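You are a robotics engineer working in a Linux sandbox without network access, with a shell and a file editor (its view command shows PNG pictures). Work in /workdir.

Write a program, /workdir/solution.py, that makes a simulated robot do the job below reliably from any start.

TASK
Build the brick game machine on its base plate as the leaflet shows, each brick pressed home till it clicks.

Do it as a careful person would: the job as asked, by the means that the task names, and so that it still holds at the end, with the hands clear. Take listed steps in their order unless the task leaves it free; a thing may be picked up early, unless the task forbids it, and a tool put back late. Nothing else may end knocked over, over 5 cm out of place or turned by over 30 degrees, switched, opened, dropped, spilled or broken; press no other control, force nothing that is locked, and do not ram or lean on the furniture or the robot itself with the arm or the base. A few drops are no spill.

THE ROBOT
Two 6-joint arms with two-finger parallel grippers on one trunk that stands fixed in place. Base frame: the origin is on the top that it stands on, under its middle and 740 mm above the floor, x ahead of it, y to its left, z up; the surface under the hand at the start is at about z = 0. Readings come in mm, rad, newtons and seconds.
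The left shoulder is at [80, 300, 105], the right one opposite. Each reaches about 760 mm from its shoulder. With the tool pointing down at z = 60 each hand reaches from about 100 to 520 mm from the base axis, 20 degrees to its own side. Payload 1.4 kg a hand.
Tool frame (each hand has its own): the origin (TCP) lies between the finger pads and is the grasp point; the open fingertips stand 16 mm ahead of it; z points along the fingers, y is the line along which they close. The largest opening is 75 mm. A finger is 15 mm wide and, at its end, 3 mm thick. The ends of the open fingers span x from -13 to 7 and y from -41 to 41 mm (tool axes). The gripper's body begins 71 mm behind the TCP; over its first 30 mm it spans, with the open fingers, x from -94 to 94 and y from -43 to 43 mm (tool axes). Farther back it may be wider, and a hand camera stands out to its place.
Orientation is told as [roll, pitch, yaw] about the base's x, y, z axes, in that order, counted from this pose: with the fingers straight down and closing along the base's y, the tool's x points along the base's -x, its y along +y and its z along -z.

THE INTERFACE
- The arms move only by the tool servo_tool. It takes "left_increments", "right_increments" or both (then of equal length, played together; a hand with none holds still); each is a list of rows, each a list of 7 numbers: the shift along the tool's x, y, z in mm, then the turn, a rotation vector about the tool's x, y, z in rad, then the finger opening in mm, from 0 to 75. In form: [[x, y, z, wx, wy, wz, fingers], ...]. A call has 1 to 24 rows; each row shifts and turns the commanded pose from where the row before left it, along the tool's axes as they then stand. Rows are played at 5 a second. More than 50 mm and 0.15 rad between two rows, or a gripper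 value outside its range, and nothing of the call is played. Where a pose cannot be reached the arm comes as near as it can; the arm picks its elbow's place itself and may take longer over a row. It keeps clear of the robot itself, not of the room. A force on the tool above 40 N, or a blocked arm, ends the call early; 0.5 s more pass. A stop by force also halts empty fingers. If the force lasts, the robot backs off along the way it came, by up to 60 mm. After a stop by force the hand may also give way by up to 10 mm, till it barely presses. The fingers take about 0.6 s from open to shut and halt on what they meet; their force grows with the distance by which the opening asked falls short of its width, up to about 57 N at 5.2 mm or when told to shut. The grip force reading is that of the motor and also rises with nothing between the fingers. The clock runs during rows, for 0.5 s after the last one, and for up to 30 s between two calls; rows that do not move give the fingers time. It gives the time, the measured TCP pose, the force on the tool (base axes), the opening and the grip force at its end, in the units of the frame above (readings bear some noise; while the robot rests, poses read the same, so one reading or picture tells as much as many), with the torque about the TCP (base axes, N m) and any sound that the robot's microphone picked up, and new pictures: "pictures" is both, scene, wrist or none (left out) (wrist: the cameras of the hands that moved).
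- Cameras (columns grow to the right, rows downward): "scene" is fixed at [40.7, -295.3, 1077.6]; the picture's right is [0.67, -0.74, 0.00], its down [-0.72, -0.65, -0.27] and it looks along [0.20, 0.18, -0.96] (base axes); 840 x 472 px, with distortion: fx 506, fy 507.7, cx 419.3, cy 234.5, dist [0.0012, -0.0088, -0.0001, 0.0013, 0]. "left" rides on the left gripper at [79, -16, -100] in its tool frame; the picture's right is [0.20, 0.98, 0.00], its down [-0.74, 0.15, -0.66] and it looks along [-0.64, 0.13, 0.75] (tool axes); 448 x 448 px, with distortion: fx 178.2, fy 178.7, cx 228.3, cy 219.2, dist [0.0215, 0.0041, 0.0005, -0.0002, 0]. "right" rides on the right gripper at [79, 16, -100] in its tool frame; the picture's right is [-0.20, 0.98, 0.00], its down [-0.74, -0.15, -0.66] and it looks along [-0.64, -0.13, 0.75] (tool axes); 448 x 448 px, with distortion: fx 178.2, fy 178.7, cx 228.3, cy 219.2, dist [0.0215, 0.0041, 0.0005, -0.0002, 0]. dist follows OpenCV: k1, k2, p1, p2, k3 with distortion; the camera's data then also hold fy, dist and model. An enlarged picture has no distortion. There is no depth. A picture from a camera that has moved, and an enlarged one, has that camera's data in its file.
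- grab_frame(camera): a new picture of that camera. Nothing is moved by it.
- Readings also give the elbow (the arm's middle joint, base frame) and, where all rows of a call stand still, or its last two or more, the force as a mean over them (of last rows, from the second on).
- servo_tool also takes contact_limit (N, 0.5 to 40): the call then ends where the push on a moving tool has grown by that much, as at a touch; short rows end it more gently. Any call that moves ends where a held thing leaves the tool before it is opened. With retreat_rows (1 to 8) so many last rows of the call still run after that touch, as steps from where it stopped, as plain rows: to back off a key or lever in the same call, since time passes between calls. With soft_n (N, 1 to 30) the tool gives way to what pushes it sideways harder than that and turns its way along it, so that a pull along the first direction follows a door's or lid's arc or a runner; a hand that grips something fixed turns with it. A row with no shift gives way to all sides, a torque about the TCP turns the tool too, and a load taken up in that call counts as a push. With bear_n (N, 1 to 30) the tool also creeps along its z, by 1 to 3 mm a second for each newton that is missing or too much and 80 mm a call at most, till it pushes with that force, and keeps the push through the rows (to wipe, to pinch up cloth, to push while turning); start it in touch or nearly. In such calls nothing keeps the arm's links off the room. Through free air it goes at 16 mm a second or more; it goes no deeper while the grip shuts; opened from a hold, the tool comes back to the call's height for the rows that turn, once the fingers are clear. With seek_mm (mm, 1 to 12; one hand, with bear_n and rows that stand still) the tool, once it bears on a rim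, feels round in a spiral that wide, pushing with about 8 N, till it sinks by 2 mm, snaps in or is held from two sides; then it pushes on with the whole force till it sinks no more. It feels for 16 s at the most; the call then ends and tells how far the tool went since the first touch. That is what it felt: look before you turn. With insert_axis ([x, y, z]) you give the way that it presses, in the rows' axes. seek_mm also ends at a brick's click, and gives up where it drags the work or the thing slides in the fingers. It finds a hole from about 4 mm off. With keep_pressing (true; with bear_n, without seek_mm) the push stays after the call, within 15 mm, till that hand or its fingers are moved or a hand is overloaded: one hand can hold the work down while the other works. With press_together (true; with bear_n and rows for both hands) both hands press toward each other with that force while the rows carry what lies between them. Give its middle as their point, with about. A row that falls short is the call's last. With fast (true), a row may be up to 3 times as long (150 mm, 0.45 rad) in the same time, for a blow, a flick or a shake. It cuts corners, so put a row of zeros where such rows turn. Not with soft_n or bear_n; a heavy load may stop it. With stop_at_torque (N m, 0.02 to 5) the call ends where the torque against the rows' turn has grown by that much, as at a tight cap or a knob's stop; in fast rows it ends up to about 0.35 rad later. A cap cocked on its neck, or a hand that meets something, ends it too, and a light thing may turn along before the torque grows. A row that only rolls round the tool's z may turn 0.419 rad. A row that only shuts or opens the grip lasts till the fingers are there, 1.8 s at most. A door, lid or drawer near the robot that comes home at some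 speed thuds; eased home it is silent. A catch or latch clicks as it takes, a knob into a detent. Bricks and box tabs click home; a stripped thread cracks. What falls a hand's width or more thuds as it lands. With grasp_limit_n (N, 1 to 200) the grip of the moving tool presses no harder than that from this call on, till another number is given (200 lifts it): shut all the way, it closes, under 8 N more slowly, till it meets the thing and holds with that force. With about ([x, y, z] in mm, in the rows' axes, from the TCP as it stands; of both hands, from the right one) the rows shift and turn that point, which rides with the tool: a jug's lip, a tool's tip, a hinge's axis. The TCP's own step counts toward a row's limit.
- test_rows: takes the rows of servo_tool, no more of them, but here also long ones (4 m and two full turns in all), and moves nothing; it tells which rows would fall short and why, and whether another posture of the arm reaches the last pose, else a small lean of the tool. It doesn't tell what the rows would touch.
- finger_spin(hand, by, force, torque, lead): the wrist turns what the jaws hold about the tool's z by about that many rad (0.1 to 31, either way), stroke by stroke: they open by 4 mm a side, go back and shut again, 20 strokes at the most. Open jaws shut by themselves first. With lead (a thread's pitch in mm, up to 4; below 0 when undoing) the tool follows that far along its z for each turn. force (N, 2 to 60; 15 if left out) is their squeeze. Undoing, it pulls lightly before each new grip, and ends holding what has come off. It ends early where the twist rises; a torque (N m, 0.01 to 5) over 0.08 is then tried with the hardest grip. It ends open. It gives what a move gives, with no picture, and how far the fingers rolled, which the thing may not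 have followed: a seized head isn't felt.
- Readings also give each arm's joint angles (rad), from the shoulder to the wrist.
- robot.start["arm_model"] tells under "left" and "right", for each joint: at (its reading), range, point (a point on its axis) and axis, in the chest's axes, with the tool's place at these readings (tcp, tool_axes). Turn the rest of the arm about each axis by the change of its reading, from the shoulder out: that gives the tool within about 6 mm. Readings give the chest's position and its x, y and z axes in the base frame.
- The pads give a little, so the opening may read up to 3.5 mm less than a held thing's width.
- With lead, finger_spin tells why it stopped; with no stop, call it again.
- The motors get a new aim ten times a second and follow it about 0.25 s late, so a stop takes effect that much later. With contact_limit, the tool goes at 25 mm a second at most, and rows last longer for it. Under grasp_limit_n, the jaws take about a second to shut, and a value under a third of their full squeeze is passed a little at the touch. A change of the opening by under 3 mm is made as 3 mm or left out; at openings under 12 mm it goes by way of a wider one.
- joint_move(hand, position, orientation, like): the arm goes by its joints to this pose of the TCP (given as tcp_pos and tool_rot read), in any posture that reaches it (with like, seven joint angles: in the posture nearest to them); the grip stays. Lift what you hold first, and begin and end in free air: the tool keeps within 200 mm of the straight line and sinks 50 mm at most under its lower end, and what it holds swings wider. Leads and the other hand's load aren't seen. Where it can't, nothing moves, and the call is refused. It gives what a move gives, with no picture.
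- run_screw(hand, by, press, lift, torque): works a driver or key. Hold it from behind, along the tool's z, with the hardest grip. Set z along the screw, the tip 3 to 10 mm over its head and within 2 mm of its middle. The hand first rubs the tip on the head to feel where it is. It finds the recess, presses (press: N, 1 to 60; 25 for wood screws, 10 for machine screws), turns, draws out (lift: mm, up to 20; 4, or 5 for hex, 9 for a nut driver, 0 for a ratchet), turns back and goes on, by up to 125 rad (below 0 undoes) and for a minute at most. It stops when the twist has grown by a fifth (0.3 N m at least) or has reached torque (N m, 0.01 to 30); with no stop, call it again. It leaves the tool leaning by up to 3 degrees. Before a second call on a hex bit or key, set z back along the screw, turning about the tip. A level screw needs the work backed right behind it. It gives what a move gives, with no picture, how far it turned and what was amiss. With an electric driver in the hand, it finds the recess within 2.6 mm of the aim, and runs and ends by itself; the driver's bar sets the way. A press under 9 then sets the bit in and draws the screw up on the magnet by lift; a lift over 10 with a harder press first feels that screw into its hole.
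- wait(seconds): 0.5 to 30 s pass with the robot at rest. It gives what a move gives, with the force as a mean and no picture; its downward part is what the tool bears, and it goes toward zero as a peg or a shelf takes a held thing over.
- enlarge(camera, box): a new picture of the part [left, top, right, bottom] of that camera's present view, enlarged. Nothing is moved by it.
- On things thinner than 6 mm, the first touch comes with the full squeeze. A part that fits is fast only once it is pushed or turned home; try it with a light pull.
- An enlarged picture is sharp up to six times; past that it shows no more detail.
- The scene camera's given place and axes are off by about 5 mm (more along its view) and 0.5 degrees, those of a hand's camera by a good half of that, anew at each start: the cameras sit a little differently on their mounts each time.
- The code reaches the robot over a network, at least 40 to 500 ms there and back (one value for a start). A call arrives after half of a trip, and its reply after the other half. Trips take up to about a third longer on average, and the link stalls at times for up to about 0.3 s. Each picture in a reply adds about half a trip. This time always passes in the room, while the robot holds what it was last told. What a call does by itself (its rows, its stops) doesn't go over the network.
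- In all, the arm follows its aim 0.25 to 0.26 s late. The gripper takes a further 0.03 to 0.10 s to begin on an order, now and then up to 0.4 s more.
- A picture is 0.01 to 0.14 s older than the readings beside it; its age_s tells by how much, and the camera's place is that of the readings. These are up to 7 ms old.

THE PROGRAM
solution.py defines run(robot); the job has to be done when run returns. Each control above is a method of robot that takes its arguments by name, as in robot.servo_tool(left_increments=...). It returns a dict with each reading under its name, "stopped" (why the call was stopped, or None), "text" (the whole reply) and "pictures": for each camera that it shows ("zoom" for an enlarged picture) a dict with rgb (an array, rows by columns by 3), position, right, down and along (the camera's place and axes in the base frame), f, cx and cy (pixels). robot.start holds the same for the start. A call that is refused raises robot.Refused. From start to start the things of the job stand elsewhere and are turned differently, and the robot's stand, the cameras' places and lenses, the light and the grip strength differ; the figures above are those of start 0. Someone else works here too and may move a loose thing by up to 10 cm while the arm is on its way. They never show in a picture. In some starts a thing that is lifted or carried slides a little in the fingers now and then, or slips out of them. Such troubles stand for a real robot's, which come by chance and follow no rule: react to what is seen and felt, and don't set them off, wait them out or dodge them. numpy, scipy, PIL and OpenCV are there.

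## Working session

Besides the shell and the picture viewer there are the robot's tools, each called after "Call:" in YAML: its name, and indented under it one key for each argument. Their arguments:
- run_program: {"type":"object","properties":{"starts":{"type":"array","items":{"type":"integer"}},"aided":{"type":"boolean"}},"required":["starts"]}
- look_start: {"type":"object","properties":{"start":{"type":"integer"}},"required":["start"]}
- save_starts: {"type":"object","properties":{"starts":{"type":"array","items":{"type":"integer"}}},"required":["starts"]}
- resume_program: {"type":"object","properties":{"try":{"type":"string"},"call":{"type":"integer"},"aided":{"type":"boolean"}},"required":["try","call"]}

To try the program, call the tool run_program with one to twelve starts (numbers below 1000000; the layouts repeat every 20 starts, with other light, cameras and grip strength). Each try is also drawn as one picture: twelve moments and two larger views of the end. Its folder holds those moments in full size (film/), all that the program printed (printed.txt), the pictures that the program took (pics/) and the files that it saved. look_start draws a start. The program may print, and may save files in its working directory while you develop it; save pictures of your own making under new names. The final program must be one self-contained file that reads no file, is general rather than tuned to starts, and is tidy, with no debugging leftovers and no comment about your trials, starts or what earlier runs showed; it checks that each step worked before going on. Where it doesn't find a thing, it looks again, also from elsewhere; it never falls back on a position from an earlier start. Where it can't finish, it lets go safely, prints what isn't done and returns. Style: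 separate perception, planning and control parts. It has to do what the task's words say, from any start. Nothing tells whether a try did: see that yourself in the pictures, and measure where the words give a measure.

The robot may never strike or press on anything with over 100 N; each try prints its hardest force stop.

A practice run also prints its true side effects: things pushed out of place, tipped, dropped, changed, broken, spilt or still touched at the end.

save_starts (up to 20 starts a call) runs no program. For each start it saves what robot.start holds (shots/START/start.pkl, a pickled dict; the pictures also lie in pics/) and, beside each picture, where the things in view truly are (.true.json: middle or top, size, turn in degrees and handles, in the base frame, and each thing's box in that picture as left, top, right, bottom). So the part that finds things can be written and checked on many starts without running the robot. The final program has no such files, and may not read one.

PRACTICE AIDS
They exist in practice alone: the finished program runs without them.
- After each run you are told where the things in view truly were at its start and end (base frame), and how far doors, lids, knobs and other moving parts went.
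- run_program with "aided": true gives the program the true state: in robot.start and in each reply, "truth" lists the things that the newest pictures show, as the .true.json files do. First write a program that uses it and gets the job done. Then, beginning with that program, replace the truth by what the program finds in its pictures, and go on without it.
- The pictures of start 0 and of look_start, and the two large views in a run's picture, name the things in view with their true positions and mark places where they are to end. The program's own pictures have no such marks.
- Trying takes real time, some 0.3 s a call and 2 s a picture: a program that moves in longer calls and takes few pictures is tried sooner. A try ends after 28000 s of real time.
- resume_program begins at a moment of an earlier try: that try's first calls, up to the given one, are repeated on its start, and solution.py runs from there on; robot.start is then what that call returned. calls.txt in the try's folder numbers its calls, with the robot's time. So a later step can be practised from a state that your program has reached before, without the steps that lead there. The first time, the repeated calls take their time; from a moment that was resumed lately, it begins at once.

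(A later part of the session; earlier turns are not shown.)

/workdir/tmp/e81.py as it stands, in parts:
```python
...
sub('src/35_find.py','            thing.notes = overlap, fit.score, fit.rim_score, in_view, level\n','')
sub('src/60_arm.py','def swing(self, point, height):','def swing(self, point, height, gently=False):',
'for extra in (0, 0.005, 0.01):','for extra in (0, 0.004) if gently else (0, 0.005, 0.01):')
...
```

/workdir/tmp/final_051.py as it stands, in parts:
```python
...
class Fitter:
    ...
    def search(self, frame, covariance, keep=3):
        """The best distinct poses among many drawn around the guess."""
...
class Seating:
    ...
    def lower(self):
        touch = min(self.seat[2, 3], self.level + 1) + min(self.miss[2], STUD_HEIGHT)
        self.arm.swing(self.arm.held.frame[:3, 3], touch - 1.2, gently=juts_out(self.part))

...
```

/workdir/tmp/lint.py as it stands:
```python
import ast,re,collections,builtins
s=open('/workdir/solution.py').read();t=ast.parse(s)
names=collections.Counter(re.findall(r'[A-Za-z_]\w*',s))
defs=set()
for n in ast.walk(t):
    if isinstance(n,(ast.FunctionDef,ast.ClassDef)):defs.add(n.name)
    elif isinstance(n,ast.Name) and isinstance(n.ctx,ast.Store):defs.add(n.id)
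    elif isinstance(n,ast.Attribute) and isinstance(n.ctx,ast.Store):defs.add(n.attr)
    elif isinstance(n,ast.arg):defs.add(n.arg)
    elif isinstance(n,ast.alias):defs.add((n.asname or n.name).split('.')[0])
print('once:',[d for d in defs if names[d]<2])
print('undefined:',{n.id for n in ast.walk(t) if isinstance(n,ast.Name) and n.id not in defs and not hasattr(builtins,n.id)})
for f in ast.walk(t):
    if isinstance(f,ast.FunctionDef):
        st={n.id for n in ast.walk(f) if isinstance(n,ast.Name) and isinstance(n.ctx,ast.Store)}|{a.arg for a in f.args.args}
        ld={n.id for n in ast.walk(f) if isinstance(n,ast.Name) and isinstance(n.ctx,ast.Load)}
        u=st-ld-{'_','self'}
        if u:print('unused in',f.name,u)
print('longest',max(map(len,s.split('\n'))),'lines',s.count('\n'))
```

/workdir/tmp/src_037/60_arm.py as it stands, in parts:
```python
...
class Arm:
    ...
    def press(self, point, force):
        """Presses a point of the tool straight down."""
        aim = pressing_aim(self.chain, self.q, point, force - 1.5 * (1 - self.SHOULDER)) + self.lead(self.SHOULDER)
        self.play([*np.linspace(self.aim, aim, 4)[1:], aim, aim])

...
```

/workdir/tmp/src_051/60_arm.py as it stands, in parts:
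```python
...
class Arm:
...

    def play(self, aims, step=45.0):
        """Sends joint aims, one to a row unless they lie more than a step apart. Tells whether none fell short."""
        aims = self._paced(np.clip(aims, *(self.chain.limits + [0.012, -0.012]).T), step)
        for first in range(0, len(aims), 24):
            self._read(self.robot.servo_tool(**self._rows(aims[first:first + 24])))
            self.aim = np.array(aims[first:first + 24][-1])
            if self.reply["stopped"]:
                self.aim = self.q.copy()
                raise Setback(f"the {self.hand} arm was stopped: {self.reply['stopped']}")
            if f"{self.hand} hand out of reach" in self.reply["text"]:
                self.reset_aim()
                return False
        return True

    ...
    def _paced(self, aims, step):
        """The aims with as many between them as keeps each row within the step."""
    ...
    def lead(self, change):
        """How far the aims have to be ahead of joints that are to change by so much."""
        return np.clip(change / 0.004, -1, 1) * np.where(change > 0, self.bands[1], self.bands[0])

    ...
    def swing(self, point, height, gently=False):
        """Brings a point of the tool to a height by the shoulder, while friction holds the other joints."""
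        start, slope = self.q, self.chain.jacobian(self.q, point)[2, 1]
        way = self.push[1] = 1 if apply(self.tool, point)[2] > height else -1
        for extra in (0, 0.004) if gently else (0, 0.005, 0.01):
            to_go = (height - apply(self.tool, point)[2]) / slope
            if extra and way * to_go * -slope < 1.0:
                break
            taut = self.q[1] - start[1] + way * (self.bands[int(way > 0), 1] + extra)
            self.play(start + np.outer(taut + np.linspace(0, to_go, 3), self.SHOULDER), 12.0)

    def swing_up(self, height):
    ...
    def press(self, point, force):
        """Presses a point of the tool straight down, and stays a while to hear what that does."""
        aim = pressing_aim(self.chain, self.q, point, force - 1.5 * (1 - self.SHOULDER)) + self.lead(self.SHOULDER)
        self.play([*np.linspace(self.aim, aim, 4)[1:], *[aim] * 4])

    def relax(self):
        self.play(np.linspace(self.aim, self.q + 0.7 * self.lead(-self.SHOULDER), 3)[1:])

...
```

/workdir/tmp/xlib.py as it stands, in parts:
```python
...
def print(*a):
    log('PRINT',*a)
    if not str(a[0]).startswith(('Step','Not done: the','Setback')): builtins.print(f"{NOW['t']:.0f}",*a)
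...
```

View /workdir/runs/051_start804/film.png

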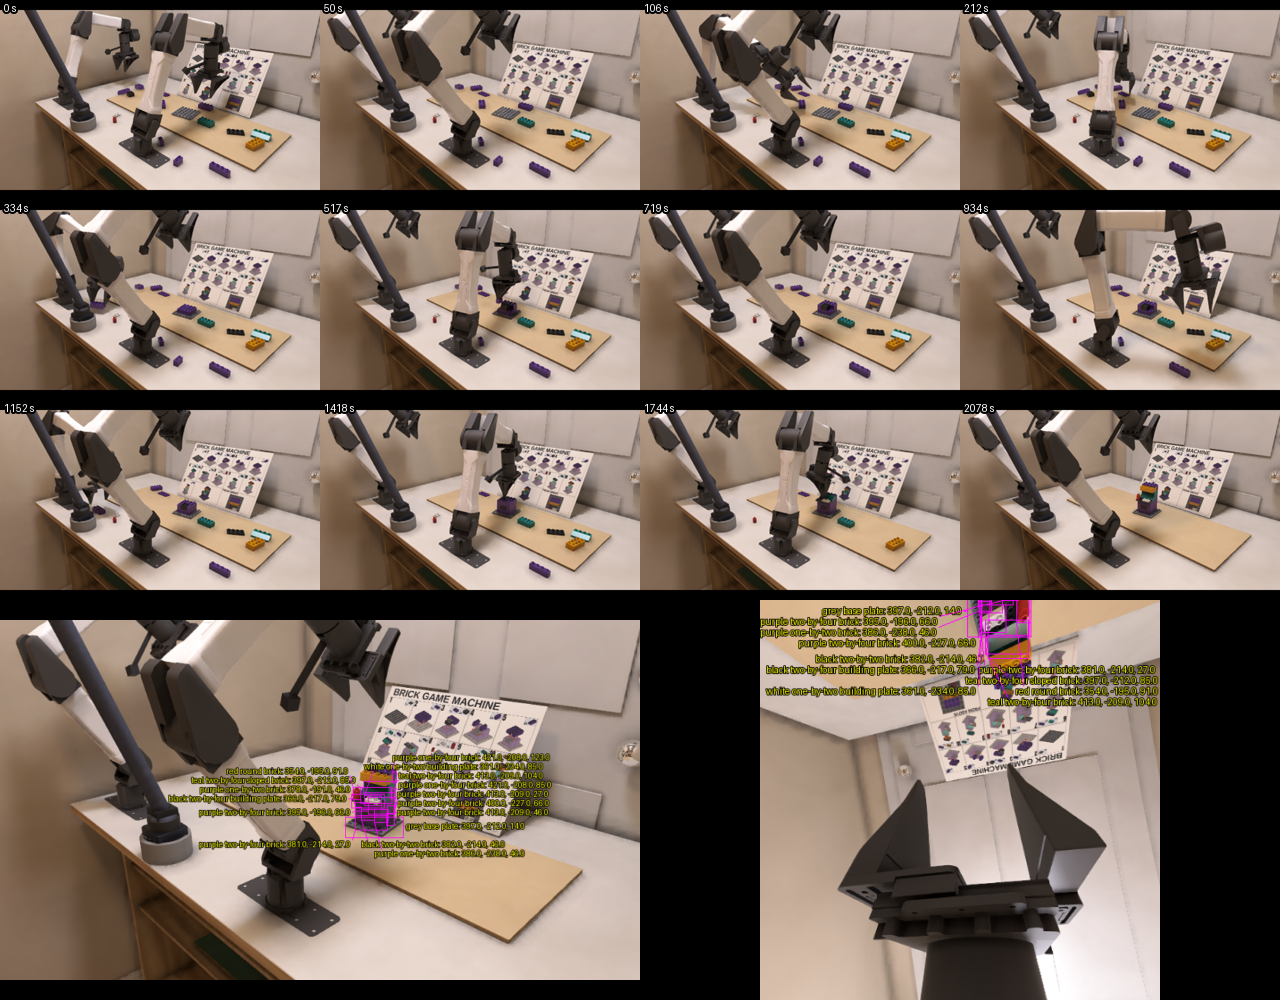

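```bash
cd /workdir && cat tmp/xlib.py; cat tmp/x.py; cat mk.sh; ls runs | head -100 | tr '\n' ' '; df -h . | tail -1
```

```text
import pickle,time,traceback,builtins
np.set_printoptions(precision=2,suppress=True,linewidth=220)
LOGF=open('dev.txt','w');REC=dict(pulses=[],views=[],fits=[]);NOW=dict(t=0,call=0,pic=0)
def log(*a): builtins.print(f"[{NOW['t']:.0f} c{NOW['call']} v{len(REC['views'])-1}]",*a,file=LOGF,flush=True)
def print(*a):
    log('PRINT',*a)
    if not str(a[0]).startswith(('Step','Not done: the','Setback')): builtins.print(f"{NOW['t']:.0f}",*a)
class Spy:
    def __init__(s,r):
        s.r=r;s.start=dict(r.start)
        if RESUME: s.start['pictures']=pickle.load(open(f'/workdir/runs/{RESUME[0]}/rec.pkl','rb'))['start']['pictures']
        s.Refused=r.Refused
    def __getattr__(s,n):
        def f(**k):
            if NOW['t']>LIMIT: raise KeyboardInterrupt
            x=getattr(s.r,n)(**k);NOW['call']+=1;NOW['t']=x.get('t',NOW['t'])
            if x.get('heard'): log('HEARD',x['heard'],'|',[f.name for f in traceback.extract_stack() if f.name not in ('_','f','play')][-2:])
            elif 'heard' in x['text']: log('LOSTSOUND',n,x['text'][-200:])
            if x.get('stopped'): log('STOPPED',x['stopped'],[l for l in x['text'].split('\n') if not l.startswith(('left','right','chest','t:'))])
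            if 'out of reach' in x['text']: log('SHORT',[l for l in x['text'].split('\n') if 'out of reach' in l],[f.name for f in traceback.extract_stack() if f.name not in ('_','f','play')][-3:])
            return x
        return f
def wrapm(owner,name):
    def deco(w):
        old=getattr(owner,name) if owner else globals()[name]
        def f(*a,**k): return w(old,*a,**k)
        setattr(owner,name,f) if owner else globals().__setitem__(name,f)
    return deco
DEG=np.array([1,1,1,57.3,57.3,57.3])
def desc(t): return f"{t.kind.name} {t.centre.round()} y{np.degrees(heading(t.frame)):.0f} t{np.degrees(np.arccos(np.clip(t.frame[2,2],-1,1))):.0f} s{t.score:.2f}"
@wrapm(Arm,'take')
def _(o,a,area):
    v=o(a,area);d=dict(v.data);d['rgb']=cv2.imencode('.jpg',d['rgb'],[cv2.IMWRITE_JPEG_QUALITY,97,cv2.IMWRITE_JPEG_SAMPLING_FACTOR,cv2.IMWRITE_JPEG_SAMPLING_FACTOR_444])[1]
    w=JOB[0].world
    REC['views'].append(dict(data=d,hand=a.hand,q=v.q,camera=v.camera,mount=a.calibration.mount,opening=v.opening,board=w.board and w.board.frame,model=w.model and (w.model.frame.copy(),len(w.model.shape.parts))));return v
@wrapm(Arm,'nudge')
def _(o,a,e,J):
    q=a.q.copy();K=(a.bands.copy(),a.stiction.copy());aims=[];p=a.play
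    a.play=lambda A,*r:(aims.append(np.array(A)),p(A,*r))
    try:o(a,e,J)
    finally:del a.play
    REC['pulses'].append((a.hand,q,aims[0]-q,a.q-q,K,e))
@wrapm(None,'refit')
def _(o,p,t,c,f=()):
    r=o(p,t,c,f);REC['fits'].append((len(REC['views'])-1,t.kind.name,len(t.shape.parts),t.frame.copy(),c,r.frame.copy(),r.score,[x.extremes for x in f]));return r
@wrapm(None,'pieces_in')
def _(o,v,*a):
    r=o(v,*a)
    if JOB[0].world.pieces:log('  found',[desc(t) for t in r if t.score>.4])
    return r
@wrapm(None,'mount_from_fingertips')
def _(o,v):
    r=o(v);log('mount',round(r[1],2));return r
@wrapm(Job,'prepare')
def _(o,j):
    r=o(j);log('board',j.world.board.frame[:2,3],heading(j.world.board.frame),'offsets',[a.calibration.offsets*1e3 for a in j.arms])
    for t in j.world.things:log('  ',desc(t))
    return r
@wrapm(None,'pick_up')
def _(o,s,m):
    log(f'PICK #{LEAFLET.index(JOB[0].missing[0])}',desc(m.piece),m.arm.hand,f'own {s.space(m.arm).own_clearance(m.arm.calibration.solve(m.piece.frame@m.grasp.tool),m.grasp.opening):.0f} cost {m.cost:.1f} facing {m.grasp.facing} pitch {m.grasp.pitch:.2f} studs {m.grasp.on_studs} skew {norm(m.grasp.skew):.2f}',None if m.spot is None else m.spot[:3,3].round());snap()
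    o(s,m);log('  held',m.arm.opening,f'{m.arm.held.score:.2f}',twist_between(inverse(m.grasp.tool),m.arm.held.frame)*DEG)
@wrapm(None,'close_in')
def _(o,a,p,g,m):
    n=len(REC['pulses']);o(a,p,g,m);log('  grasp err',twist_between(p.frame@g.tool,a.tool)*DEG,'pulses',len(REC['pulses'])-n,f"s{REC['fits'][-1][6]:.2f}")
@wrapm(Seating,'observe')
def _(o,s,*a):
    o(s,*a);log('    ',[f.name for f in traceback.extract_stack() if f.name not in ('_','f','clicks')][-1][:5],getattr(s.arm,'asked',0),'miss',s.miss*DEG,f'{s.arm.held.score:.2f} {s.model.score:.2f}','F',s.arm.force,'W',s.seat[:3,3].round(1),(s.model.frame[2,:2]*57).round(1),f'd{norm(s.ranging.sights[-1])-s.ranging.distance:.1f}');s.arm.asked=0
@wrapm(Seating,'run')
def _(o,s):
    r=o(s);log('SEATED',s.part.kind.name);return r
@wrapm(None,'press_with_fingertips')
def _(o,s,p):
    n=len(s.sounds);o(s,p);log('FINGERTIP',p.part.kind.name,p.top.round(),'click' in s.sounds[n:])
@wrapm(Arm,'press')
def _(o,a,p,f,*t):
    o(a,p,f,*t);a.asked=f
    if not a.held: log('     tip',f,'F',a.force,apply(inverse(JOB[0].world.model.frame)@a.tool,p).round(1))
@wrapm(Seating,'let_go')
def _(o,s):
    o(s)
    if DEVLOOK: s.arm.look(s.model.extremes)
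@wrapm(Job,'prepare')
def _(o,j):
    if RESUME is None: return o(j)
    R=pickle.load(open(f'/workdir/runs/{RESUME[0]}/rec.pkl','rb'));restore(j,R['snaps'][RESUME[1]]);NOW['call']=RESUME[1];return True
@wrapm(Job,'build')
def _(o,j):
    try:o(j)
    except Exception as e:
        if not isinstance(e,Setback):print(traceback.format_exc()[-900:])
        raise
@wrapm(Arm,'allows')
def _(o,*a):
    r=o(*a);log('  allows',r);return r
@wrapm(None,'likeliest_offset')
def _(o,f):
    r=o(f)
    if f:log('    offset',r,'after',f[-1])
    return r
for _n in ('look_around','search_table','find_model','inspect_model'):
    @wrapm(Station,_n)
    def _(o,*a,_n=_n):
        log(_n);return o(*a)
JOB=[];SNAPS={}
@wrapm(Job,'__init__')
def _(o,j,r): o(j,r);JOB.append(j)
def snap():
    j=JOB[0];w=j.world
    SNAPS[NOW['call']]=pickle.loads(pickle.dumps(dict(arms=[dict(aim=a.aim,push=a.push,bands=a.bands,stiction=a.stiction,fingers=a.fingers,given_mount=a.given_mount,mount=a.calibration.mount,offsets=a.calibration.offsets,q=a.q) for a in j.arms],board=w.board.frame,model=(w.model.frame,len(w.model.shape.parts)),pieces=[(p.kind.name,p.frame) for p in w.pieces])))
def restore(j,S):
    for a,d in zip(j.arms,S['arms']):
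        d=dict(d);a.calibration.mount=d.pop('mount');a.calibration.offsets=d.pop('offsets');a.__dict__.update(d)
    w=j.world;w.board=Board(S['board'] if S['board'].ndim>1 else shift([*S['board']+BOARD_HALF,0]));w.model=Thing(model_shape(LEAFLET[:S['model'][1]]),S['model'][0]);K={k.name:k for k in KIT}
    w.pieces=[Thing(piece_shape(K[n]),f,.8) for n,f in S['pieces']]
@wrapm(None,'run')
def _(o,robot):
    try: o(Spy(robot))
    except KeyboardInterrupt: print('LIMIT')
    except Exception: print(traceback.format_exc()[-900:])
    finally:
        builtins.print('built',17-len(JOB[0].missing),'t',round(NOW['t']),'cpu',round(time.process_time()));REC['snaps']=SNAPS;REC['start']=robot.start
        size=len(pickle.dumps(REC))
        for v in REC['views']:
            if size<36e6: break
            old=v['data']['rgb'];v['data']['rgb']=cv2.imencode('.jpg',cv2.imdecode(old,1),[cv2.IMWRITE_JPEG_QUALITY,80])[1];size-=len(old)-len(v['data']['rgb'])
        pickle.dump(REC,open('rec.pkl','wb'))
LIMIT=1500;RESUME=('048_start708',767);DEVLOOK=False
cat src/[0-8]*.py tmp/xlib.py tmp/x.py > solution.py
002_start1 003_start13 004_start13 005_start13 006_start16 006_start18 007_start18 008_start19 009_start19 010_start18 011_start18 012_start18 013_start18 014_start18 015_start2 015_start8 016_start8 017_start2 018_start8 019_start2 020_start8 021_start2 022_start16 022_start18 023_start16 023_start4 024_start20 024_start21 024_start23 024_start25 024_start26 024_start27 024_start30 024_start31 024_start33 024_start34 024_start37 024_start38 025_start102 025_start103 025_start105 025_start108 025_start109 025_start118 026_start102 026_start103 026_start108 026_start109 027_start200 027_start201 027_start202 027_start203 027_start205 027_start206 027_start207 027_start208 027_start209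 027_start211 027_start213 027_start217 028_start0 029_start0 029_start200 029_start217 030_start14 030_start4 031_start220 031_start222 031_start223 031_start224 031_start225 031_start226 031_start230 031_start231 031_start233 031_start234 031_start236 031_start237 033_start4 034_start260 034_start263 034_start264 034_start265 034_start270 034_start271 034_start272 034_start274 034_start275 034_start276 034_start277 034_start279 035_start4 036_start4 037_start301 037_start302 037_start303 037_start304 037_start308 037_start309 037_start311 /dev/vda        252G   13G   70G  15% /
```

```bash
cd /workdir && cat runs/04[0168]_start*/dev.txt | grep -a "HEARD\|LOSTSOUND" | sed 's/^\[[^]]*\] //' | sort | uniq -c | sort -rn
```

```text
    555 HEARD click | ['push', 'press']
    225 HEARD click | ['press_with_fingertips', 'press']
     33 HEARD click | ['press_with_fingertips', 'swing']
     17 HEARD click | ['let_go', 'relax']
      8 HEARD pop | ['lower', 'swing']
      7 HEARD pop, pop | ['push', 'press']
      6 HEARD pop | ['nudge', '<lambda>']
      5 HEARD pop | ['push', 'press']
      5 HEARD click | ['nudge', '<lambda>']
      3 HEARD pop | ['press_with_fingertips', 'press']
      3 HEARD click | ['let_go', 'grip']
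      2 HEARD pop | ['press_with_fingertips', 'swing']
      2 HEARD pop | ['pick_up', 'grip']
      2 HEARD click | ['lower', 'swing']
      1 HEARD pop, click | ['press_with_fingertips', 'relax']
      1 HEARD pop, click | ['press_with_fingertips', 'press']
      1 HEARD pop | ['let_go', 'grip']
      1 HEARD click, pop | ['push', 'press']
      1 HEARD click, click | ['push', 'press']
      1 HEARD click | ['put_on', 'relax']
      1 HEARD click | ['caught', 'relax']
```

```bash
cd /workdir && sed -n 215,321p src/55_grasps.py
```

```text
    def seat(self, arm, grasp, held=None):
        """Cost and pose of the best of the equal ways to seat a piece. One that is held already gets more leeway."""
        lenient, tool_in_piece = (1, inverse(held.frame)) if held else (0, grasp.tool)
        slack = LEAST_SLACK - 0.03 * lenient
        space, load = self.exact[arm], engaged_studs(self.part).mean(0)
        best = np.inf, None
        for target in equal_poses(self.kind, self.part.frame):
            tool, to_tool = self.world.model.frame @ target @ tool_in_piece, inverse(target @ tool_in_piece)
            point, edges = apply(to_tool @ self.part.frame, load), apply(to_tool, self.edges)
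            off_load = abs((apply(tool, point) - apply(tool, (TIP - 4) * Z)) @ np.cross(Z, tool[:3, 1]))
            q = space.posture(tool, slack)
            if off_load > 6.5 or q is None or space.posture(shift(30 * Z) @ tool, slack) is None:
                continue
            # The pads give, so the shut fingers would come down on a neighbour that is flush with the gripped faces.
            edge_gap = finger_edge_gap(edges[np.abs(np.abs(edges[:, 1]) - grasp.width / 2) < 2]) + 1.5 * lenient
            aim, gap = pressing_aim(arm.chain, q, point, HARDEST_PRESS), space.clearance(q, grasp.release)
            if arm.chain.slack(aim) > slack - 0.04 and gap > -0.9 * lenient and edge_gap > 0.8:
                strain = (norm(arm.chain.jacobian(q, point)[2, 3:]) / 60) ** 2 + off_load / 4 + 0.15 / arm.chain.slack(q)
                to_eye = to_tool[:3, :3].T @ unit(arm.calibration.mount[:3, 3] - point)
                poor_view = 30 * max(0, 0.55 - to_eye[2]) + 5 * max(0, -to_eye @ self.open_side)
                cramped = 2 / (1 + gap) + 4 / (1 + edge_gap)
                best = min(best, (strain + poor_view + cramped, target), key=lambda option: option[0])
        return best

    def _building_cost(self, arm, grasp):
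        return self.seat(arm, grasp)[0] + 3 * grasp.on_studs + (grasp.width > 40)

    def _handicap(self, arm, grasp, frame):
        likeness = [(0.4 + 0.6 * np.exp(-(wrap(move.grasp.pitch - grasp.pitch) / 0.3) ** 2))
                    * (1 if norm(move.piece.frame[:3, 3] - frame[:3, 3]) < 30 else 0.6)
                    for move in self.tried if move.arm is arm and move.grasp.facing == grasp.facing]
        return sum(likeness) ** 2

    def _hold_cost(self, space, frame, grasp):
        tool, opening = frame @ grasp.tool, grasp.opening
        lean, roll = 1 + tool[2, 2], abs(tool[2, 1])
        if lean > 0.5 or roll > (0.2 if self.kind.form == "round" else 0.47):
            return np.inf
        if grasp.on_studs and (frame[2, 2] < 0.995 or not space.arm.chain.swings_steeply(frame[:3, 3])):
            return np.inf
        q, above = space.posture(tool), space.posture(shift(STANDOFF * Z) @ tool)
        if q is None or above is None or space.room_clearance(q, opening) < -3:
            return np.inf
        gap = space.room_clearance(space.arm.calibration.solve(shift(3 * Z) @ tool), opening)
        own_gap = min(space.own_clearance(q, opening), space.own_clearance(above, opening))
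        if gap < 0.5 or own_gap < -5 or space.room_clearance(above, opening) < 3:
            return np.inf
        awkward = 4 * lean + roll * (30 if self.kind.height == PLATE_HEIGHT else 8) + 8 * norm(grasp.skew)
        cramped = 6 / (1 + gap) + max(0, 25 - own_gap) / 2.5 + 0.1 / space.arm.chain.slack(q)
        return awkward + cramped + self._handicap(space.arm, grasp, frame)

    def _holds(self, spaces, frame, grasps):
        """The cost of each arm and grasp that can take a piece lying at this pose."""
        costs = {(space.arm, grasp): self._hold_cost(space, frame, grasp) for space in spaces for grasp in grasps}
        return {hold: cost for hold, cost in costs.items() if cost < np.inf}

    def _direct(self, spaces, piece):
        holds = self._holds(spaces, piece.frame, building_grasps(self.part))
        return [Move(cost + self.building_cost(*hold), piece, *hold) for hold, cost in holds.items()]

    def _by_way_of_table(self, spaces, piece):
        """The first moves of series that set the piece down once, twice or three times before it is built in."""
        def first_moves(holds, goals):
            for (arm, grasp), cost in holds.items():
                options = [(to_go + there_cost + 20 * wrap(grasp.pitch - other.pitch) ** 2, spot)
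                           for to_go, spot, there in goals for (other_arm, other), there_cost in there.items()
                           if arm is other_arm and grasp.facing == other.facing and abs(wrap(grasp.pitch - other.pitch)) < 0.36]
                to_go, spot = min(options, key=lambda option: option[0], default=(np.inf, None))
                yield Move(cost + SET_DOWN_COST + to_go, piece, arm, grasp, spot)

        places, grasps = free_places(self.arms, self.world, piece), moving_grasps(self.kind)
        start = self._holds(spaces, piece.frame, grasps + skewed(grasps, piece))
        goals = [(least_cost(self._direct(spaces, Thing(piece.shape, spot))), spot)
                 for spot in spots_at(places, piece.shape.rests[:1])]
        goals = [(cost, spot, self._holds(spaces, spot, grasps)) for cost, spot in goals if cost < np.inf]
        yield list(first_moves(start, goals))
        if start:
            stops = [(spot, self._holds(spaces, spot, grasps)) for spot in spots_at(places, piece.shape.all_rests)]
            for _ in range(2):
                goals = [(least_cost(first_moves(holds, goals)), spot, holds) for spot, holds in stops]
                yield list(first_moves(start, goals))

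    def moves(self):
        """Moves with any of the pieces of the part's kind, the best first."""
        spaces = {piece: [Space(arm, self.arms, self.world, [t for t in self.world.things if t is not piece], 2.0)
                          for arm in self.arms] for piece in self.world.pieces if piece.kind is self.kind}
        direct = {piece: self._direct(spaces[piece], piece) for piece in spaces}
        yield from cheapest_first(move for moves in direct.values() for move in moves if move.cost <= EASY_COST)
        for piece in sorted(direct, key=lambda piece: least_cost(direct[piece])):
            others = [move for move in direct[piece] if move.cost > EASY_COST]
            for detours in self._by_way_of_table(spaces[piece], piece):
                yield from cheapest_first(others + detours)
                others = []


def best_heading(arms, world):
    """The base plate's pose, of its four equal ones, in which the parts are easiest to seat."""
    def effort(frame):
        total = 0
        for count, part in enumerate(LEAFLET[1:], 1):
            planner = Planner(arms, World(world.board, Thing(model_shape(LEAFLET[:count]), frame)), part)
            grasps = [grasp for grasp in building_grasps(part) if grasp.facing < 4 and -0.7 < grasp.pitch < 0.2]
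            costs = [min(planner.building_cost(arm, grasp) for grasp in grasps) for arm in arms]
            total += min(*costs, 100) + 0.3 * min(max(costs), 10)
        return total - 8 * frame[0, 1]

    return min(equal_poses(BASE_PLATE, world.model.frame), key=effort)
```

```bash
cd /workdir && grep -a "HEARD\|SEATED\|FINGERTIP\|PRINT" runs/046_start610/dev.txt | cut -c1-130 | head -40
```

```text
[258 c142 v54] HEARD click | ['push', 'press']
[266 c150 v56] SEATED purple 2x4 brick
[266 c150 v56] PRINT Step 2: the purple 2x4 brick is on
[315 c197 v71] SEATED purple 2x4 brick
[335 c210 v72] HEARD click | ['press_with_fingertips', 'press']
[341 c215 v72] FINGERTIP purple 2x4 brick [  0. -16.  30.] True
[341 c215 v72] PRINT Step 2: the purple 2x4 brick is on
[399 c272 v91] HEARD click | ['push', 'press']
[411 c282 v93] SEATED purple 2x4 brick
[411 c282 v93] PRINT Step 3: the purple 2x4 brick is on
[456 c325 v106] HEARD click | ['push', 'press']
[467 c335 v108] SEATED black 2x2 brick
[467 c335 v108] PRINT Step 3: the black 2x2 brick is on
[523 c382 v121] HEARD click | ['push', 'press']
[532 c391 v123] SEATED purple 1x2 brick
[532 c391 v123] PRINT Step 4: the purple 1x2 brick is on
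[625 c469 v143] SEATED purple 1x2 brick
[639 c479 v144] HEARD click | ['press_with_fingertips', 'press']
[648 c486 v144] FINGERTIP purple 1x2 brick [ 24. -16.  49.] True
[648 c486 v144] PRINT Step 4: the purple 1x2 brick is on
[701 c532 v158] SEATED purple 2x4 brick
[735 c555 v159] FINGERTIP purple 2x4 brick [-16.   0.  68.] False
[763 c574 v160] FINGERTIP purple 2x4 brick [-16. -16.  68.] False
[794 c594 v161] FINGERTIP purple 2x4 brick [-16.  16.  68.] False
[794 c594 v161] PRINT Step 5: the purple 2x4 brick is on
[826 c617 v162] FINGERTIP purple 2x4 brick [-16.   0.  68.] False
[858 c639 v163] FINGERTIP purple 2x4 brick [-16. -16.  68.] False
[886 c657 v164] FINGERTIP purple 2x4 brick [-16.  16.  68.] False
[910 c674 v165] FINGERTIP purple 1x2 brick [ 24. -16.  49.] False
[935 c692 v166] FINGERTIP purple 1x2 brick [ 24. -24.  49.] False
[961 c710 v167] FINGERTIP purple 1x2 brick [24. -8. 49.] False
[987 c727 v168] FINGERTIP black 2x2 brick [  8. -16.  49.] False
[1018 c747 v169] FINGERTIP purple 2x4 brick [16. 16. 49.] False
[1125 c820 v187] HEARD click | ['push', 'press']
[1134 c828 v189] SEATED purple 2x4 brick
[1134 c828 v189] PRINT Step 5: the purple 2x4 brick is on
[1183 c874 v204] SEATED purple 1x4 brick
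[1198 c885 v205] HEARD click | ['press_with_fingertips', 'press']
[1204 c890 v205] FINGERTIP purple 1x4 brick [ 0. 24. 87.] True
[1204 c890 v205] PRINT Step 6: the purple 1x4 brick is on
```

```bash
cd /workdir && awk '/^\[6[6-9][0-9] |^\[7[0-3][0-9] /' runs/046_start610/dev.txt | cut -c1-150; sed -n 515,533p runs/046_start610/calls.txt | tr '\n' ';'
```

```text
[660 c495 v146]   grasp err [-1.78  0.21 -0.63  0.19 -0.03 -0.33] pulses 0 s0.89
[665 c499 v147]   held 30.6 0.80 [-1.7   0.06  0.52 -0.02  0.03 -0.19]
[669 c501 v148]      appro 0 miss [-4.53 -4.84 33.97  0.57 -0.33 -0.63] 0.80 0.73 F [-6.3 11.6 -4.4] W [ 360.  -136.4   52.7] [ 0.7 -0.8] d0.0
[675 c507 v149]      land 0 miss [0.95 0.69 5.53 0.28 0.2  0.16] 0.78 0.71 F [-3.7  5.9 -0.6] W [ 358.5 -137.6   54.6] [ 0.6 -0.5] d0.0
[677 c509 v150]      land 0 miss [-1.05  1.35  4.62  0.    0.27  0.03] 0.77 0.72 F [ 0.3 -1.1 -0.1] W [ 358.7 -137.3   52.9] [ 0.6 -0.7] d-0.0
[678 c511 v151]      land 0 miss [-0.08  0.38  6.14 -0.35  0.01  0.04] 0.76 0.69 F [-2.2  4.4 -1.4] W [ 358.5 -137.4   53.2] [ 0.5 -0.7] d-0.0
[680 c513 v152]      land 0 miss [-0.07  0.08  6.14 -0.54 -0.    0.24] 0.78 0.70 F [-2.2  4.4 -1.4] W [ 358.7 -137.1   53.1] [ 0.5 -0.7] d-0.0
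[682 c516 v153]      land 0 miss [ 0.06 -0.24  3.71 -0.32  0.17 -0.05] 0.78 0.72 F [-1.7  5.1 -0.3] W [ 357.5 -137.1   52.7] [ 0.5 -0.7] d0.1
[685 c518 v154]      push 3.5 miss [ 0.05 -0.27  3.67 -0.37  0.22 -0.06] 0.76 0.71 F [-2.6  6.6  3.1] W [ 357.2 -137.1   52.5] [ 0.4 -0.8] d-0.1
[687 c520 v155]      push 17.0 miss [-0.01 -0.19  2.72 -0.25  0.22 -0.09] 0.79 0.73 F [-1.6  2.2 17.2] W [ 355.2 -136.    49.5] [ 0.1 -1.4] d0.0
[689 c522 v156]      push 22.0 miss [-0.06 -0.21  0.04  0.08  0.33  0.06] 0.76 0.75 F [-3.6  5.4 21.5] W [ 353.3 -134.5   47.5] [-0.3 -1.8] d-0.4
[692 c525 v158]      obser 27.0 miss [-0.08 -0.17 -0.   -0.07  0.63  0.21] 0.80 0.75 F [-3.1  6.3 24.6] W [ 352.1 -133.    40.7] [-1.1 -2.3] d-0.2
[692 c525 v158]      push 0 miss [-0.08 -0.17 -0.   -0.07  0.63  0.21] 0.80 0.75 F [-3.1  6.3 24.6] W [ 352.1 -133.    40.7] [-1.1 -2.3] d-0.2
[701 c532 v158] SEATED purple 2x4 brick
[715 c543 v159]      tip 4.0 F [-5.4  5.3  2.3] [-16.4  -0.5  64.6]
[717 c544 v159]      tip 9.0 F [-5.2  5.1  9. ] [-17.5  -0.6  63.1]
[719 c545 v159]      tip 14.0 F [-4.7  3.8 13.3] [-17.7  -1.1  61.9]
[721 c546 v159]      tip 19.0 F [-3.2  2.4 19.3] [-18.2  -1.6  61. ]
[723 c547 v159]      tip 24.0 F [-5.6  3.9 22.5] [-19.6  -4.   53.8]
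[725 c548 v159]      tip 29.0 F [-7.9  8.  27.8] [-20.3  -4.8  51.6]
[727 c549 v159]      tip 34.0 F [-5.6  4.8 32.6] [-20.1  -5.2  51.2]
[735 c555 v159] FINGERTIP purple 2x4 brick [-16.   0.  68.] False
515 682.2 s servo_tool;516 682.4 s enlarge;517 684.6 s servo_tool;518 684.7 s enlarge;519 686.9 s servo_tool;520 687.0 s enlarge;521 689.3 s servo_tool;522 689.4 s enlarge;523 691.6 s servo_tool;524 691.8 s enlarge;525 692.1 s enlarge;526 693.9 s servo_tool;527 695.2 s servo_tool;528 696.6 s servo_tool;529 697.8 s servo_tool;530 699.0 s servo_tool;531 699.8 s servo_tool;532 701.0 s servo_tool;533 703.6 s servo_tool;
```

```bash
cd /workdir && cat > solution.py <<'E'
def run(robot):
    a = robot.wait(seconds=3)
    print("start", robot.start["t"], robot.start.get("heard"))
    print("wait", a["t"], a.get("heard"), a["right_contact_force"], a["text"][-200:])
E
```

```text
(no output)
```

Call:
resume_program:
  try: "046_start610"
  call: 521

```text
start 610: the program ran to its end; ended at 693 s after 1 calls; force stops 0; side effects: cabinet is still touched; picture: runs/055_start610/film.png
truly, at the start (base frame, mm): grey base plate middle [349.0, -151.0, 14.0], turned -106.0 degrees; purple two-by-four brick middle [539.0, 191.0, 18.0], turned -43.0 degrees; purple two-by-four brick middle [314.0, 91.0, 21.0], turned 52.0 degrees; black two-by-two brick middle [269.0, 275.0, 21.0], turned -37.0 degrees; purple two-by-four brick middle [503.0, 275.0, 21.0], turned -19.0 degrees; purple one-by-two brick middle [215.0, -193.0, 18.0], turned 144.0 degrees; purple two-by-four brick middle [446.0, -5.0, 21.0], turned -127.0 degrees; purple two-by-four brick middle [407.0, 293.0, 19.0], turned 96.0 degrees; purple one-by-four brick middle [211.0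, -354.0, 18.0], turned -162.0 degrees; teal two-by-four sloped brick middle [312.0, -401.0, 21.0], turned -177.0 degrees; black two-by-four building plate middle [443.0, -359.0, 14.0], turned -84.0 degrees; red round brick middle [197.0, 86.0, 12.0], turned 88.0 degrees; white one-by-two building plate middle [102.0, 147.0, 5.0], turned -172.0 degrees; teal two-by-four brick middle [365.0, -52.0, 21.0], turned -165.0 degrees; purple one-by-four brick middle [145.0, 44.0, 12.0], turned 134.0 degrees; yellow two-by-four brick middle [375.0, -398.0, 21.0], turned 96.0 degrees
truly, at the end (base frame, mm): grey base plate middle [357.0, -142.0, 14.0], turned -104.0 degrees; purple two-by-four brick middle [539.0, 191.0, 18.0], turned -43.0 degrees; purple two-by-four brick middle [372.0, -146.0, 27.0], turned 76.0 degrees; black two-by-two brick middle [341.0, -138.0, 46.0], turned -104.0 degrees; purple two-by-four brick middle [372.0, -146.0, 46.0], turned -104.0 degrees; purple one-by-two brick middle [347.0, -115.0, 46.0], turned 166.0 degrees; purple one-by-two brick middle [335.0, -162.0, 46.0], turned 166.0 degrees; purple two-by-four brick middle [341.0, -138.0, 27.0], turned -104.0 degrees; purple two-by-four brick middle [361.0, -127.0, 66.0], turned -14.0 degrees; purple one-by-four brick middle [211.0, -354.0, 18.0], turned -162.0 degrees; teal two-by-four sloped brick middle [312.0, -401.0, 21.0], turned -177.0 degrees; black two-by-four building plate middle [443.0, -359.0, 14.0], turned -84.0 degrees; red round brick middle [197.0, 86.0, 12.0], turned 88.0 degrees; white one-by-two building plate middle [102.0, 147.0, 5.0], turned -172.0 degrees; teal two-by-four brick middle [365.0, -52.0, 21.0], turned -165.0 degrees; purple one-by-four brick middle [145.0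, 44.0, 12.0], turned 134.0 degrees
start 689.3 None
wait 692.9 click [-1.0, 5.1, -4.4] 0.005]
right_elbow: [-62.9, -300.2, 327.2]
chest position: [-0.1, 0.0, 105.1]
chest axes: [[1.0, 0.0, 0.0003], [0.0, 1.0, -0.0001], [-0.0003, 0.0001, 1.0]]
head pan, tilt: [-0.169, 0.976]
heard: click
```

```bash
cd /workdir && cp tmp/final_051.py solution.py && cat > tmp/ledger.py <<'E'
import glob,re,sys,itertools
for d in sorted(glob.glob(f'runs/{sys.argv[1]}_start*/dev.txt')):
    L=open(d,errors='ignore').read().split('\n');out=[];cur=''
    for l in L:
        m=re.search(r'HEARD (.*) \| \[\'(\w+)\', \'([\w<>]+)',l)
        if m: cur+=''.join({'click':'c','pop':'p'}.get(s,'?') if m[2]!='press_with_fingertips' else {'click':'C','pop':'P'}.get(s,'?') for s in m[1].split(', '))
        if 'PRINT Step' in l: out.append(cur or '-');cur=''
    out.append(cur)
    s=' '.join(out)
    if any(o.lower() not in('c','') for o in out): print(d[5:17],s)
E
python3 tmp/ledger.py '04[0168]'; grep -n "def rising_forces" -B2 -A62 src/55_grasps.py
```

```text
040_start400 c C C C c cp CC C c c c c c C c c c 
040_start406 c C c C c C C C c C c pcC c C c c C 
040_start414 C c C c c c CP Cc c c c pCC c C C C C 
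040_start415 c c c pc Cc c c c c C c c c C c C c 
040_start417 c c c c c pc Cc C c C C c c c c c c 
041_start501 c C c C c c PC Cc c c C c c c c c c 
041_start502 c C c c c c C c C C C pCC C c C C c 
041_start504 c c c c C c c c c c c c c c pc C c 
041_start506 c C c C c C c c c C c ppCC c C c C c 
041_start509 c C c c c pc Cc c c c c c c c C c c 
041_start512 c c c c c C c c c c C ppCc c c c C C 
041_start514 c c c c C c c c C - C ppCC c c cc C c 
041_start519 c c c c c c C c c c c ppCpCc - c c C c 
046_start603 c C c c c c c c c c c pC Cc c c C c 
046_start605 C C c C C C c c c c C pCC C c c C C 
046_start610 c C c c c C - c C C c pCc c c C c C 
046_start613 c c c c C c pcc c c c c pCC c C c c c 
046_start615 c c c c c c c c c c C pcC c C c c c 
046_start616 cp Cc c c c c C c c c C c c C C c c 
046_start617 c C C c c C c c C c c ppCC c c c c pc C
048_start700 c C c c c c C c c C c ppCppCppCc c c c c C 
048_start708 c c c C c c c c C C c PCPC C C c c C 
048_start710 c c C c c pCc c C c C C c pCc C C c c 
048_start711 c c c C C c c C c C c cpc c c c c C 
048_start712 C c c c c c c C c c C PCPC c c C c C 
048_start714 c c c c c c C c c c c CPC c c c c C 
048_start719 c C c c C c c c c pC CC c c c c c C 
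121-
122-
123:def rising_forces(part):
124-    """A light touch, then small steps from where the part's studs may go in up to what they can need."""
125-    count = len(engaged_studs(part))
126-    most = min(7 + 5 * count, 6 + 3.5 * count if juts_out(part) else HARDEST_PRESS)
127-    return [3.5, *np.arange(max(2 * count + 1, 5), most - 0.5, 1 + count / 2), most]
128-
129-
130-@dataclass(eq=False)
131-class PressingSpot:
132-    part: Part
133-    top: np.ndarray  # in the model's frame
134-    forces: np.ndarray
135-
136-
137-def spots_on(part, parts):
138-    """Where fingertips can press one of the parts home, its middle before its ends."""
139-    studs = engaged_studs(part)
140-    if juts_out(part):
141-        groups, forces = studs[:, None], np.arange(3, 10, 1.5)
142-    else:
143-        groups = [studs] + [studs[studs[:, 0] * way > 0] for way in (-1, 1)]
144-        forces = np.arange(4, min(14 + 3.5 * len(studs), HARDEST_PRESS + 1), 5)
145-    on_studs = part.kind.studs.min(0) - 3.5 * (X + Y), part.kind.studs.max(0) + 3.5 * (X + Y)
146-    tops = [apply(part.frame, np.clip(group.mean(0), *on_studs) + STUD_HEIGHT * Z) for group in groups]
147-    return [PressingSpot(part, top, forces) for top in tops if not filled(parts, top + FINGER_CONE)]
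148-
149-
150-def spots_on_bearer(part, parts):
151-    foot = apply(part.frame, engaged_studs(part)) - Z
152-    return [spot for other in parts if filled([other], foot) for spot in spots_on(other, parts)]
153-
154-
155-def spots_for_loose_part(parts):
156-    """The newest part's first. Jutting parts come last, and only while their bearer can be pressed as well."""
157-    return [spot for part in sorted(parts[:0:-1], key=juts_out) if not juts_out(part) or spots_on_bearer(part, parts)
158-            for spot in spots_on(part, parts)]
159-
160-
161-def free_places(arms, world, without=None):
162-    """Level places with room around them: one that both arms reach, and one before each arm."""
163-    things = [thing for thing in world.things if thing is not without]
164-    places = np.concatenate([table_cells(side, 0, 380) for side in HANDS.values()])
165-    places[:, 2] = world.board.height(places)
166-    places = places[(np.abs(world.board.inside(places)) > 52) & (world.board.depths(places)[:, 2] > 0)]
167-    room = Blocks([each for thing in things for each in thing.blocks] + stand_blocks(arms)).distances(places)
168-    merit = np.minimum(room, 85) + 0.4 * np.minimum(norm(places - world.model.frame[:3, 3]), 190) - 1000 * (room < 45)
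169-    strain = [0.3 * np.maximum(np.abs(norm(places - arm.chain.base) - 340) - 60, 0) for arm in arms]
170-    return places[sorted({(merit - each).argmax() for each in (np.max(strain, 0), *strain)})]
171-
172-
173-def spots_at(places, rests):
174-    return [shift(place + rest.height * Z) @ turn(Z * angle) @ rest.frame
175-            for rest in rests for place in places for angle in np.arange(12) * np.pi / 6]
176-
177-
178-def spots_as_held(arms, world, arm):
179-    """Where the piece in this arm's hand could be laid, the least change of posture first."""
180-    def change(spot):
181-        q = arm.calibration.solve(spot @ inverse(arm.held.frame))
182-        return np.inf if q is None else norm(q - arm.q) + 3 * (1 - spot[2, 2])
183-
184-    return sorted(spots_at(free_places(arms, world), arm.held.shape.all_rests), key=change)
185-
```

```bash
cd /workdir && python3 - <<'E'
p='src/60_arm.py';s=open(p).read()
def sub(a,b):
    global s
    assert s.count(a)==1,a
    s=s.replace(a,b)
sub('''    def play(self, aims, step=45.0):
        """Sends joint aims, one to a row unless they lie more than a step apart. Tells whether none fell short."""
        aims = self._paced(np.clip(aims, *(self.chain.limits + [0.012, -0.012]).T), step)
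''','''    def play(self, aims, step=45.0, listen=0):
        """Sends joint aims, one to a row unless they lie more than a step apart. Tells whether none fell short.

        A sound that falls between two calls is not told, so the arm can stay to listen for some rows.
        """
        aims = self._paced(np.clip(aims, *(self.chain.limits + [0.012, -0.012]).T), step)
        aims += aims[-1:] * listen
''')
sub('''            self.play(start + np.outer(taut + np.linspace(0, to_go, 3), self.SHOULDER), 12.0)
''','''            self.play(start + np.outer(taut + np.linspace(0, to_go, 3), self.SHOULDER), 12.0, listen=2 if way > 0 else 0)
''')
sub('''        """Presses a point of the tool straight down, and stays a while to hear what that does."""''','''        """Presses a point of the tool straight down."""''')
sub('''        self.play([*np.linspace(self.aim, aim, 4)[1:], *[aim] * 4])''','''        self.play(np.linspace(self.aim, aim, 4)[1:], listen=8)''')
sub('''        self.play(np.linspace(self.aim, self.q + 0.7 * self.lead(-self.SHOULDER), 3)[1:])''','''        self.play(np.linspace(self.aim, self.q + 0.7 * self.lead(-self.SHOULDER), 3)[1:], listen=3)''')
open(p,'w').write(s)
E
cat src/[0-8]*.py > solution.py; python3 tmp/lint.py; diff tmp/final_051.py solution.py; awk '{ if (length>m) m=length } END {print m}' solution.py; cat src/70_handling.py
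```

```text
once: []
undefined: {'trouble'}
longest 131 lines 2738
1821,1822c1821,1825
<     def play(self, aims, step=45.0):
<         """Sends joint aims, one to a row unless they lie more than a step apart. Tells whether none fell short."""
---
>     def play(self, aims, step=45.0, listen=0):
>         """Sends joint aims, one to a row unless they lie more than a step apart. Tells whether none fell short.
> 
>         A sound that falls between two calls is not told, so the arm can stay to listen for some rows.
>         """
1823a1827
>         aims += aims[-1:] * listen
1931c1935
<             self.play(start + np.outer(taut + np.linspace(0, to_go, 3), self.SHOULDER), 12.0)
---
>             self.play(start + np.outer(taut + np.linspace(0, to_go, 3), self.SHOULDER), 12.0, listen=2 if way > 0 else 0)
1945c1949
<         """Presses a point of the tool straight down, and stays a while to hear what that does."""
---
>         """Presses a point of the tool straight down."""
1947c1951
<         self.play([*np.linspace(self.aim, aim, 4)[1:], *[aim] * 4])
---
>         self.play(np.linspace(self.aim, aim, 4)[1:], listen=8)
1950c1954
<         self.play(np.linspace(self.aim, self.q + 0.7 * self.lead(-self.SHOULDER), 3)[1:])
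---
>         self.play(np.linspace(self.aim, self.q + 0.7 * self.lead(-self.SHOULDER), 3)[1:], listen=3)
131


# =============================================================================
# Control: taking a piece and setting it down
# =============================================================================

def confirm_piece(station, arm, piece):
    """Measures the piece from above. If it is not as planned for, the surroundings are looked at anew."""
    view = arm.look(piece.extremes, 28)
    found = [thing for thing in pieces_in(view, station.world.board, station.obstacles(), [piece.kind])
             if thing.score > 0.6 and norm(thing.centre - piece.centre) < 40]
    seen = min(found, key=lambda thing: norm(thing.centre - piece.centre), default=None)
    if seen is None or seen.kind is piece.kind and (piece.seen_closely and seen.score < piece.score
                                                    or seen.frame[2, 2] < -0.9 < piece.frame[2, 2]):
        kept = refit(view.picture(), piece, spread(5, 0.06, piece.shape.centre), [station.world.model])
        seen = kept if kept.score > GOOD_FIT + 0.08 else seen
    if seen and seen.kind is piece.kind:
        frame = nearest_equal(piece.kind, seen.frame, piece.frame)
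        if norm(seen.centre - piece.centre) < 18 and norm(twist_between(piece.frame, frame)[3:]) < 0.2:
            piece.frame = frame
            return
    station.world.pieces.remove(piece)
    if seen:
        seen.seen_closely = True
        station.world.renew([seen])
    else:
        station.look_around(piece.centre, piece.kind)
    raise Setback(f"the {piece.kind.name} does not lie as it was seen before")


def close_in(arm, piece, grasp, model):
    """Brings the open fingers around the piece. For a shallow grasp they feel their way down at the end."""
    tool, tips = piece.frame @ grasp.tool, shift(TIP * Z)
    upward = unit(Z - tool[2, 1] * tool[:3, 1])
    above = shift(upward * (piece.extremes[:, 2].max() - tip_corners(tool)[:, 2].min() + 3)) @ tool
    shallow = grasp.on_studs or piece.kind.height == PLATE_HEIGHT
    hover = 4.5 * (shallow and arm.chain.swings_steeply(piece.centre))
    arm.fingers = grasp.opening
    arm.slide(above)
    arm.align(tips, above @ tips, tolerances(1.5 if grasp.on_studs else 2.5, 4, 0.03, 0.03))
    if not grasp.on_studs:
        arm.slide(shift((2 + hover) * Z) @ tool)
    tolerance = tolerances(0.7, 2, 0.02, 0.02) if grasp.on_studs else tolerances(1.2, 2, 0.02, 0.03)
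    for leniency in (1.3, 1.3, 1.6, 2, 3):
        picture = arm.look(piece.extremes).picture()
        seen = refit(picture, piece, spread(2, 0.015, piece.shape.centre), [model])
        if seen.score < GOOD_FIT:
            seen = refit(picture, piece, spread(4, 0.06, piece.shape.centre), [model])
        if seen.score < FAIR_FIT:
            raise Setback(f"the {piece.kind.name} was lost from sight")
        piece.frame = seen.frame
        if within_tolerance(arm.misalignment(tips, piece.frame @ grasp.tool @ tips, tolerance, hover)[0], leniency):
            break
        arm.align(tips, piece.frame @ grasp.tool @ tips, tolerance, hover, 5)
    else:
        raise Setback(f"the fingers did not come into line with the {piece.kind.name}")
    if hover:
        arm.swing(TIP * Z, apply(piece.frame @ grasp.tool, TIP * Z)[2] - 3.5)
        arm.relax()
    elif shallow:
        arm.align(tips, shift(-1.5 * Z) @ piece.frame @ grasp.tool @ tips, tolerances(2, 0.8, 0.04, 0.05), tries=3)


def squared(held, grasp):
    """The held piece's pose, turned and slid so that the gripped faces lie flat on the pads."""
    frame = shift(PADS) @ turn(np.cross(held.frame[:3, :3] @ grasp.across, Y)) @ shift(-PADS) @ held.frame
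    return shift(-Y * apply(frame, held.kind.centre)[1]) @ frame


def measure_hold(arm, picture, in_front=()):
    """Measures how the piece sits in the fingers, and tells whether the picture shows that."""
    if not arm.has_load:
        raise Setback(f"the {arm.held.kind.name} is not in the fingers")
    flat = not arm.grasp.on_studs and arm.opening < arm.grasp.width + 1
    frame = squared(arm.held, arm.grasp) if flat else arm.held.frame
    piece, axes, pads = Thing(arm.held.shape, arm.tool @ frame), frame[:3, :3].T, apply(inverse(frame), PADS)
    seen = refit(picture, piece, spread([1, 0.5, 0.7], [0.01, 0.03, 0.02], pads, axes), in_front)
    if seen.score < max(arm.held.score - 0.08, GOOD_FIT):
        turns = np.maximum([0.04, 0.2, 0.06], 0.4 * norm(arm.grasp.skew))
        seen = max(seen, refit(picture, piece, spread([4, 1, 4], turns, pads, axes), in_front), key=lambda thing: thing.score)
    if seen.score >= FAIR_FIT:
        arm.held = Thing(seen.shape, inverse(arm.tool) @ seen.frame, min(seen.score, 0.8))
    return seen.score >= FAIR_FIT


def pick_up(station, move):
    arm, piece, grasp, space = move.arm, move.piece, move.grasp, station.space(move.arm)
    above = arm.posture(shift(STANDOFF * Z) @ piece.frame @ grasp.tool)
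    roomy = space.room_clearance(above, FULL_OPENING) > 12 and space.own_clearance(above, FULL_OPENING) > 25
    station.travel(arm, above, FULL_OPENING if roomy else grasp.opening)
    confirm_piece(station, arm, piece)
    close_in(arm, piece, grasp, station.world.model)
    arm.grip(0)
    if not -3 < arm.opening - grasp.width < 1 + 22 * norm(grasp.skew):
        raise Setback(f"the fingers closed to {arm.opening:.0f} mm on the {piece.kind.name}")
    station.world.pieces.remove(piece)
    arm.held, arm.grasp = Thing(piece.shape, inverse(arm.tool) @ piece.frame, 0.8), grasp
    if arm.opening < grasp.width + 1:
        arm.held.frame = squared(arm.held, grasp)
    arm.rise(STANDOFF)
    if not measure_hold(arm, arm.look(arm.load.extremes).picture()):
        raise Setback(f"the {piece.kind.name} sits askew in the fingers")


def set_down(station, arm, spots):
    """Lays the held piece on the first of the spots that the arm can serve, and looks how it came to lie."""
    shape, opening = arm.held.shape, min(arm.opening + 12, FULL_OPENING)
    tool = station.space(arm).release_pose(arm.held, opening, spots)
    if tool is None:
        raise Setback(f"there is no place to set the {shape.kind.name} down")
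    station.travel(arm, arm.posture(shift(30 * Z) @ tool))
    arm.slide(shift(3 * Z) @ tool)
    arm.swing(arm.held.centre, apply(tool, arm.held.centre)[2] - 1.5)
    arm.relax()
    piece, arm.held = Thing(shape, arm.tool @ arm.held.frame), None
    station.world.pieces.append(piece)
    arm.grip(opening)
    arm.rise(STANDOFF)
    arm.grip(FULL_OPENING)
    found = pieces_in(arm.look(piece.extremes, 28), station.world.board, station.obstacles(), [shape.kind])
    found = [thing for thing in found if thing.score > 0.6 and thing.kind is shape.kind and thing.coincides(piece, 30)]
    station.world.pieces.remove(piece)
    station.world.renew(found)
    if not found:
        station.look_around(piece.centre, shape.kind)
```

```bash
cd /workdir && cp solution.py tmp/final_056.py && md5sum solution.py
```

```text
c9c88d97ce8e1ff407ad1c9928feb283  solution.py
```

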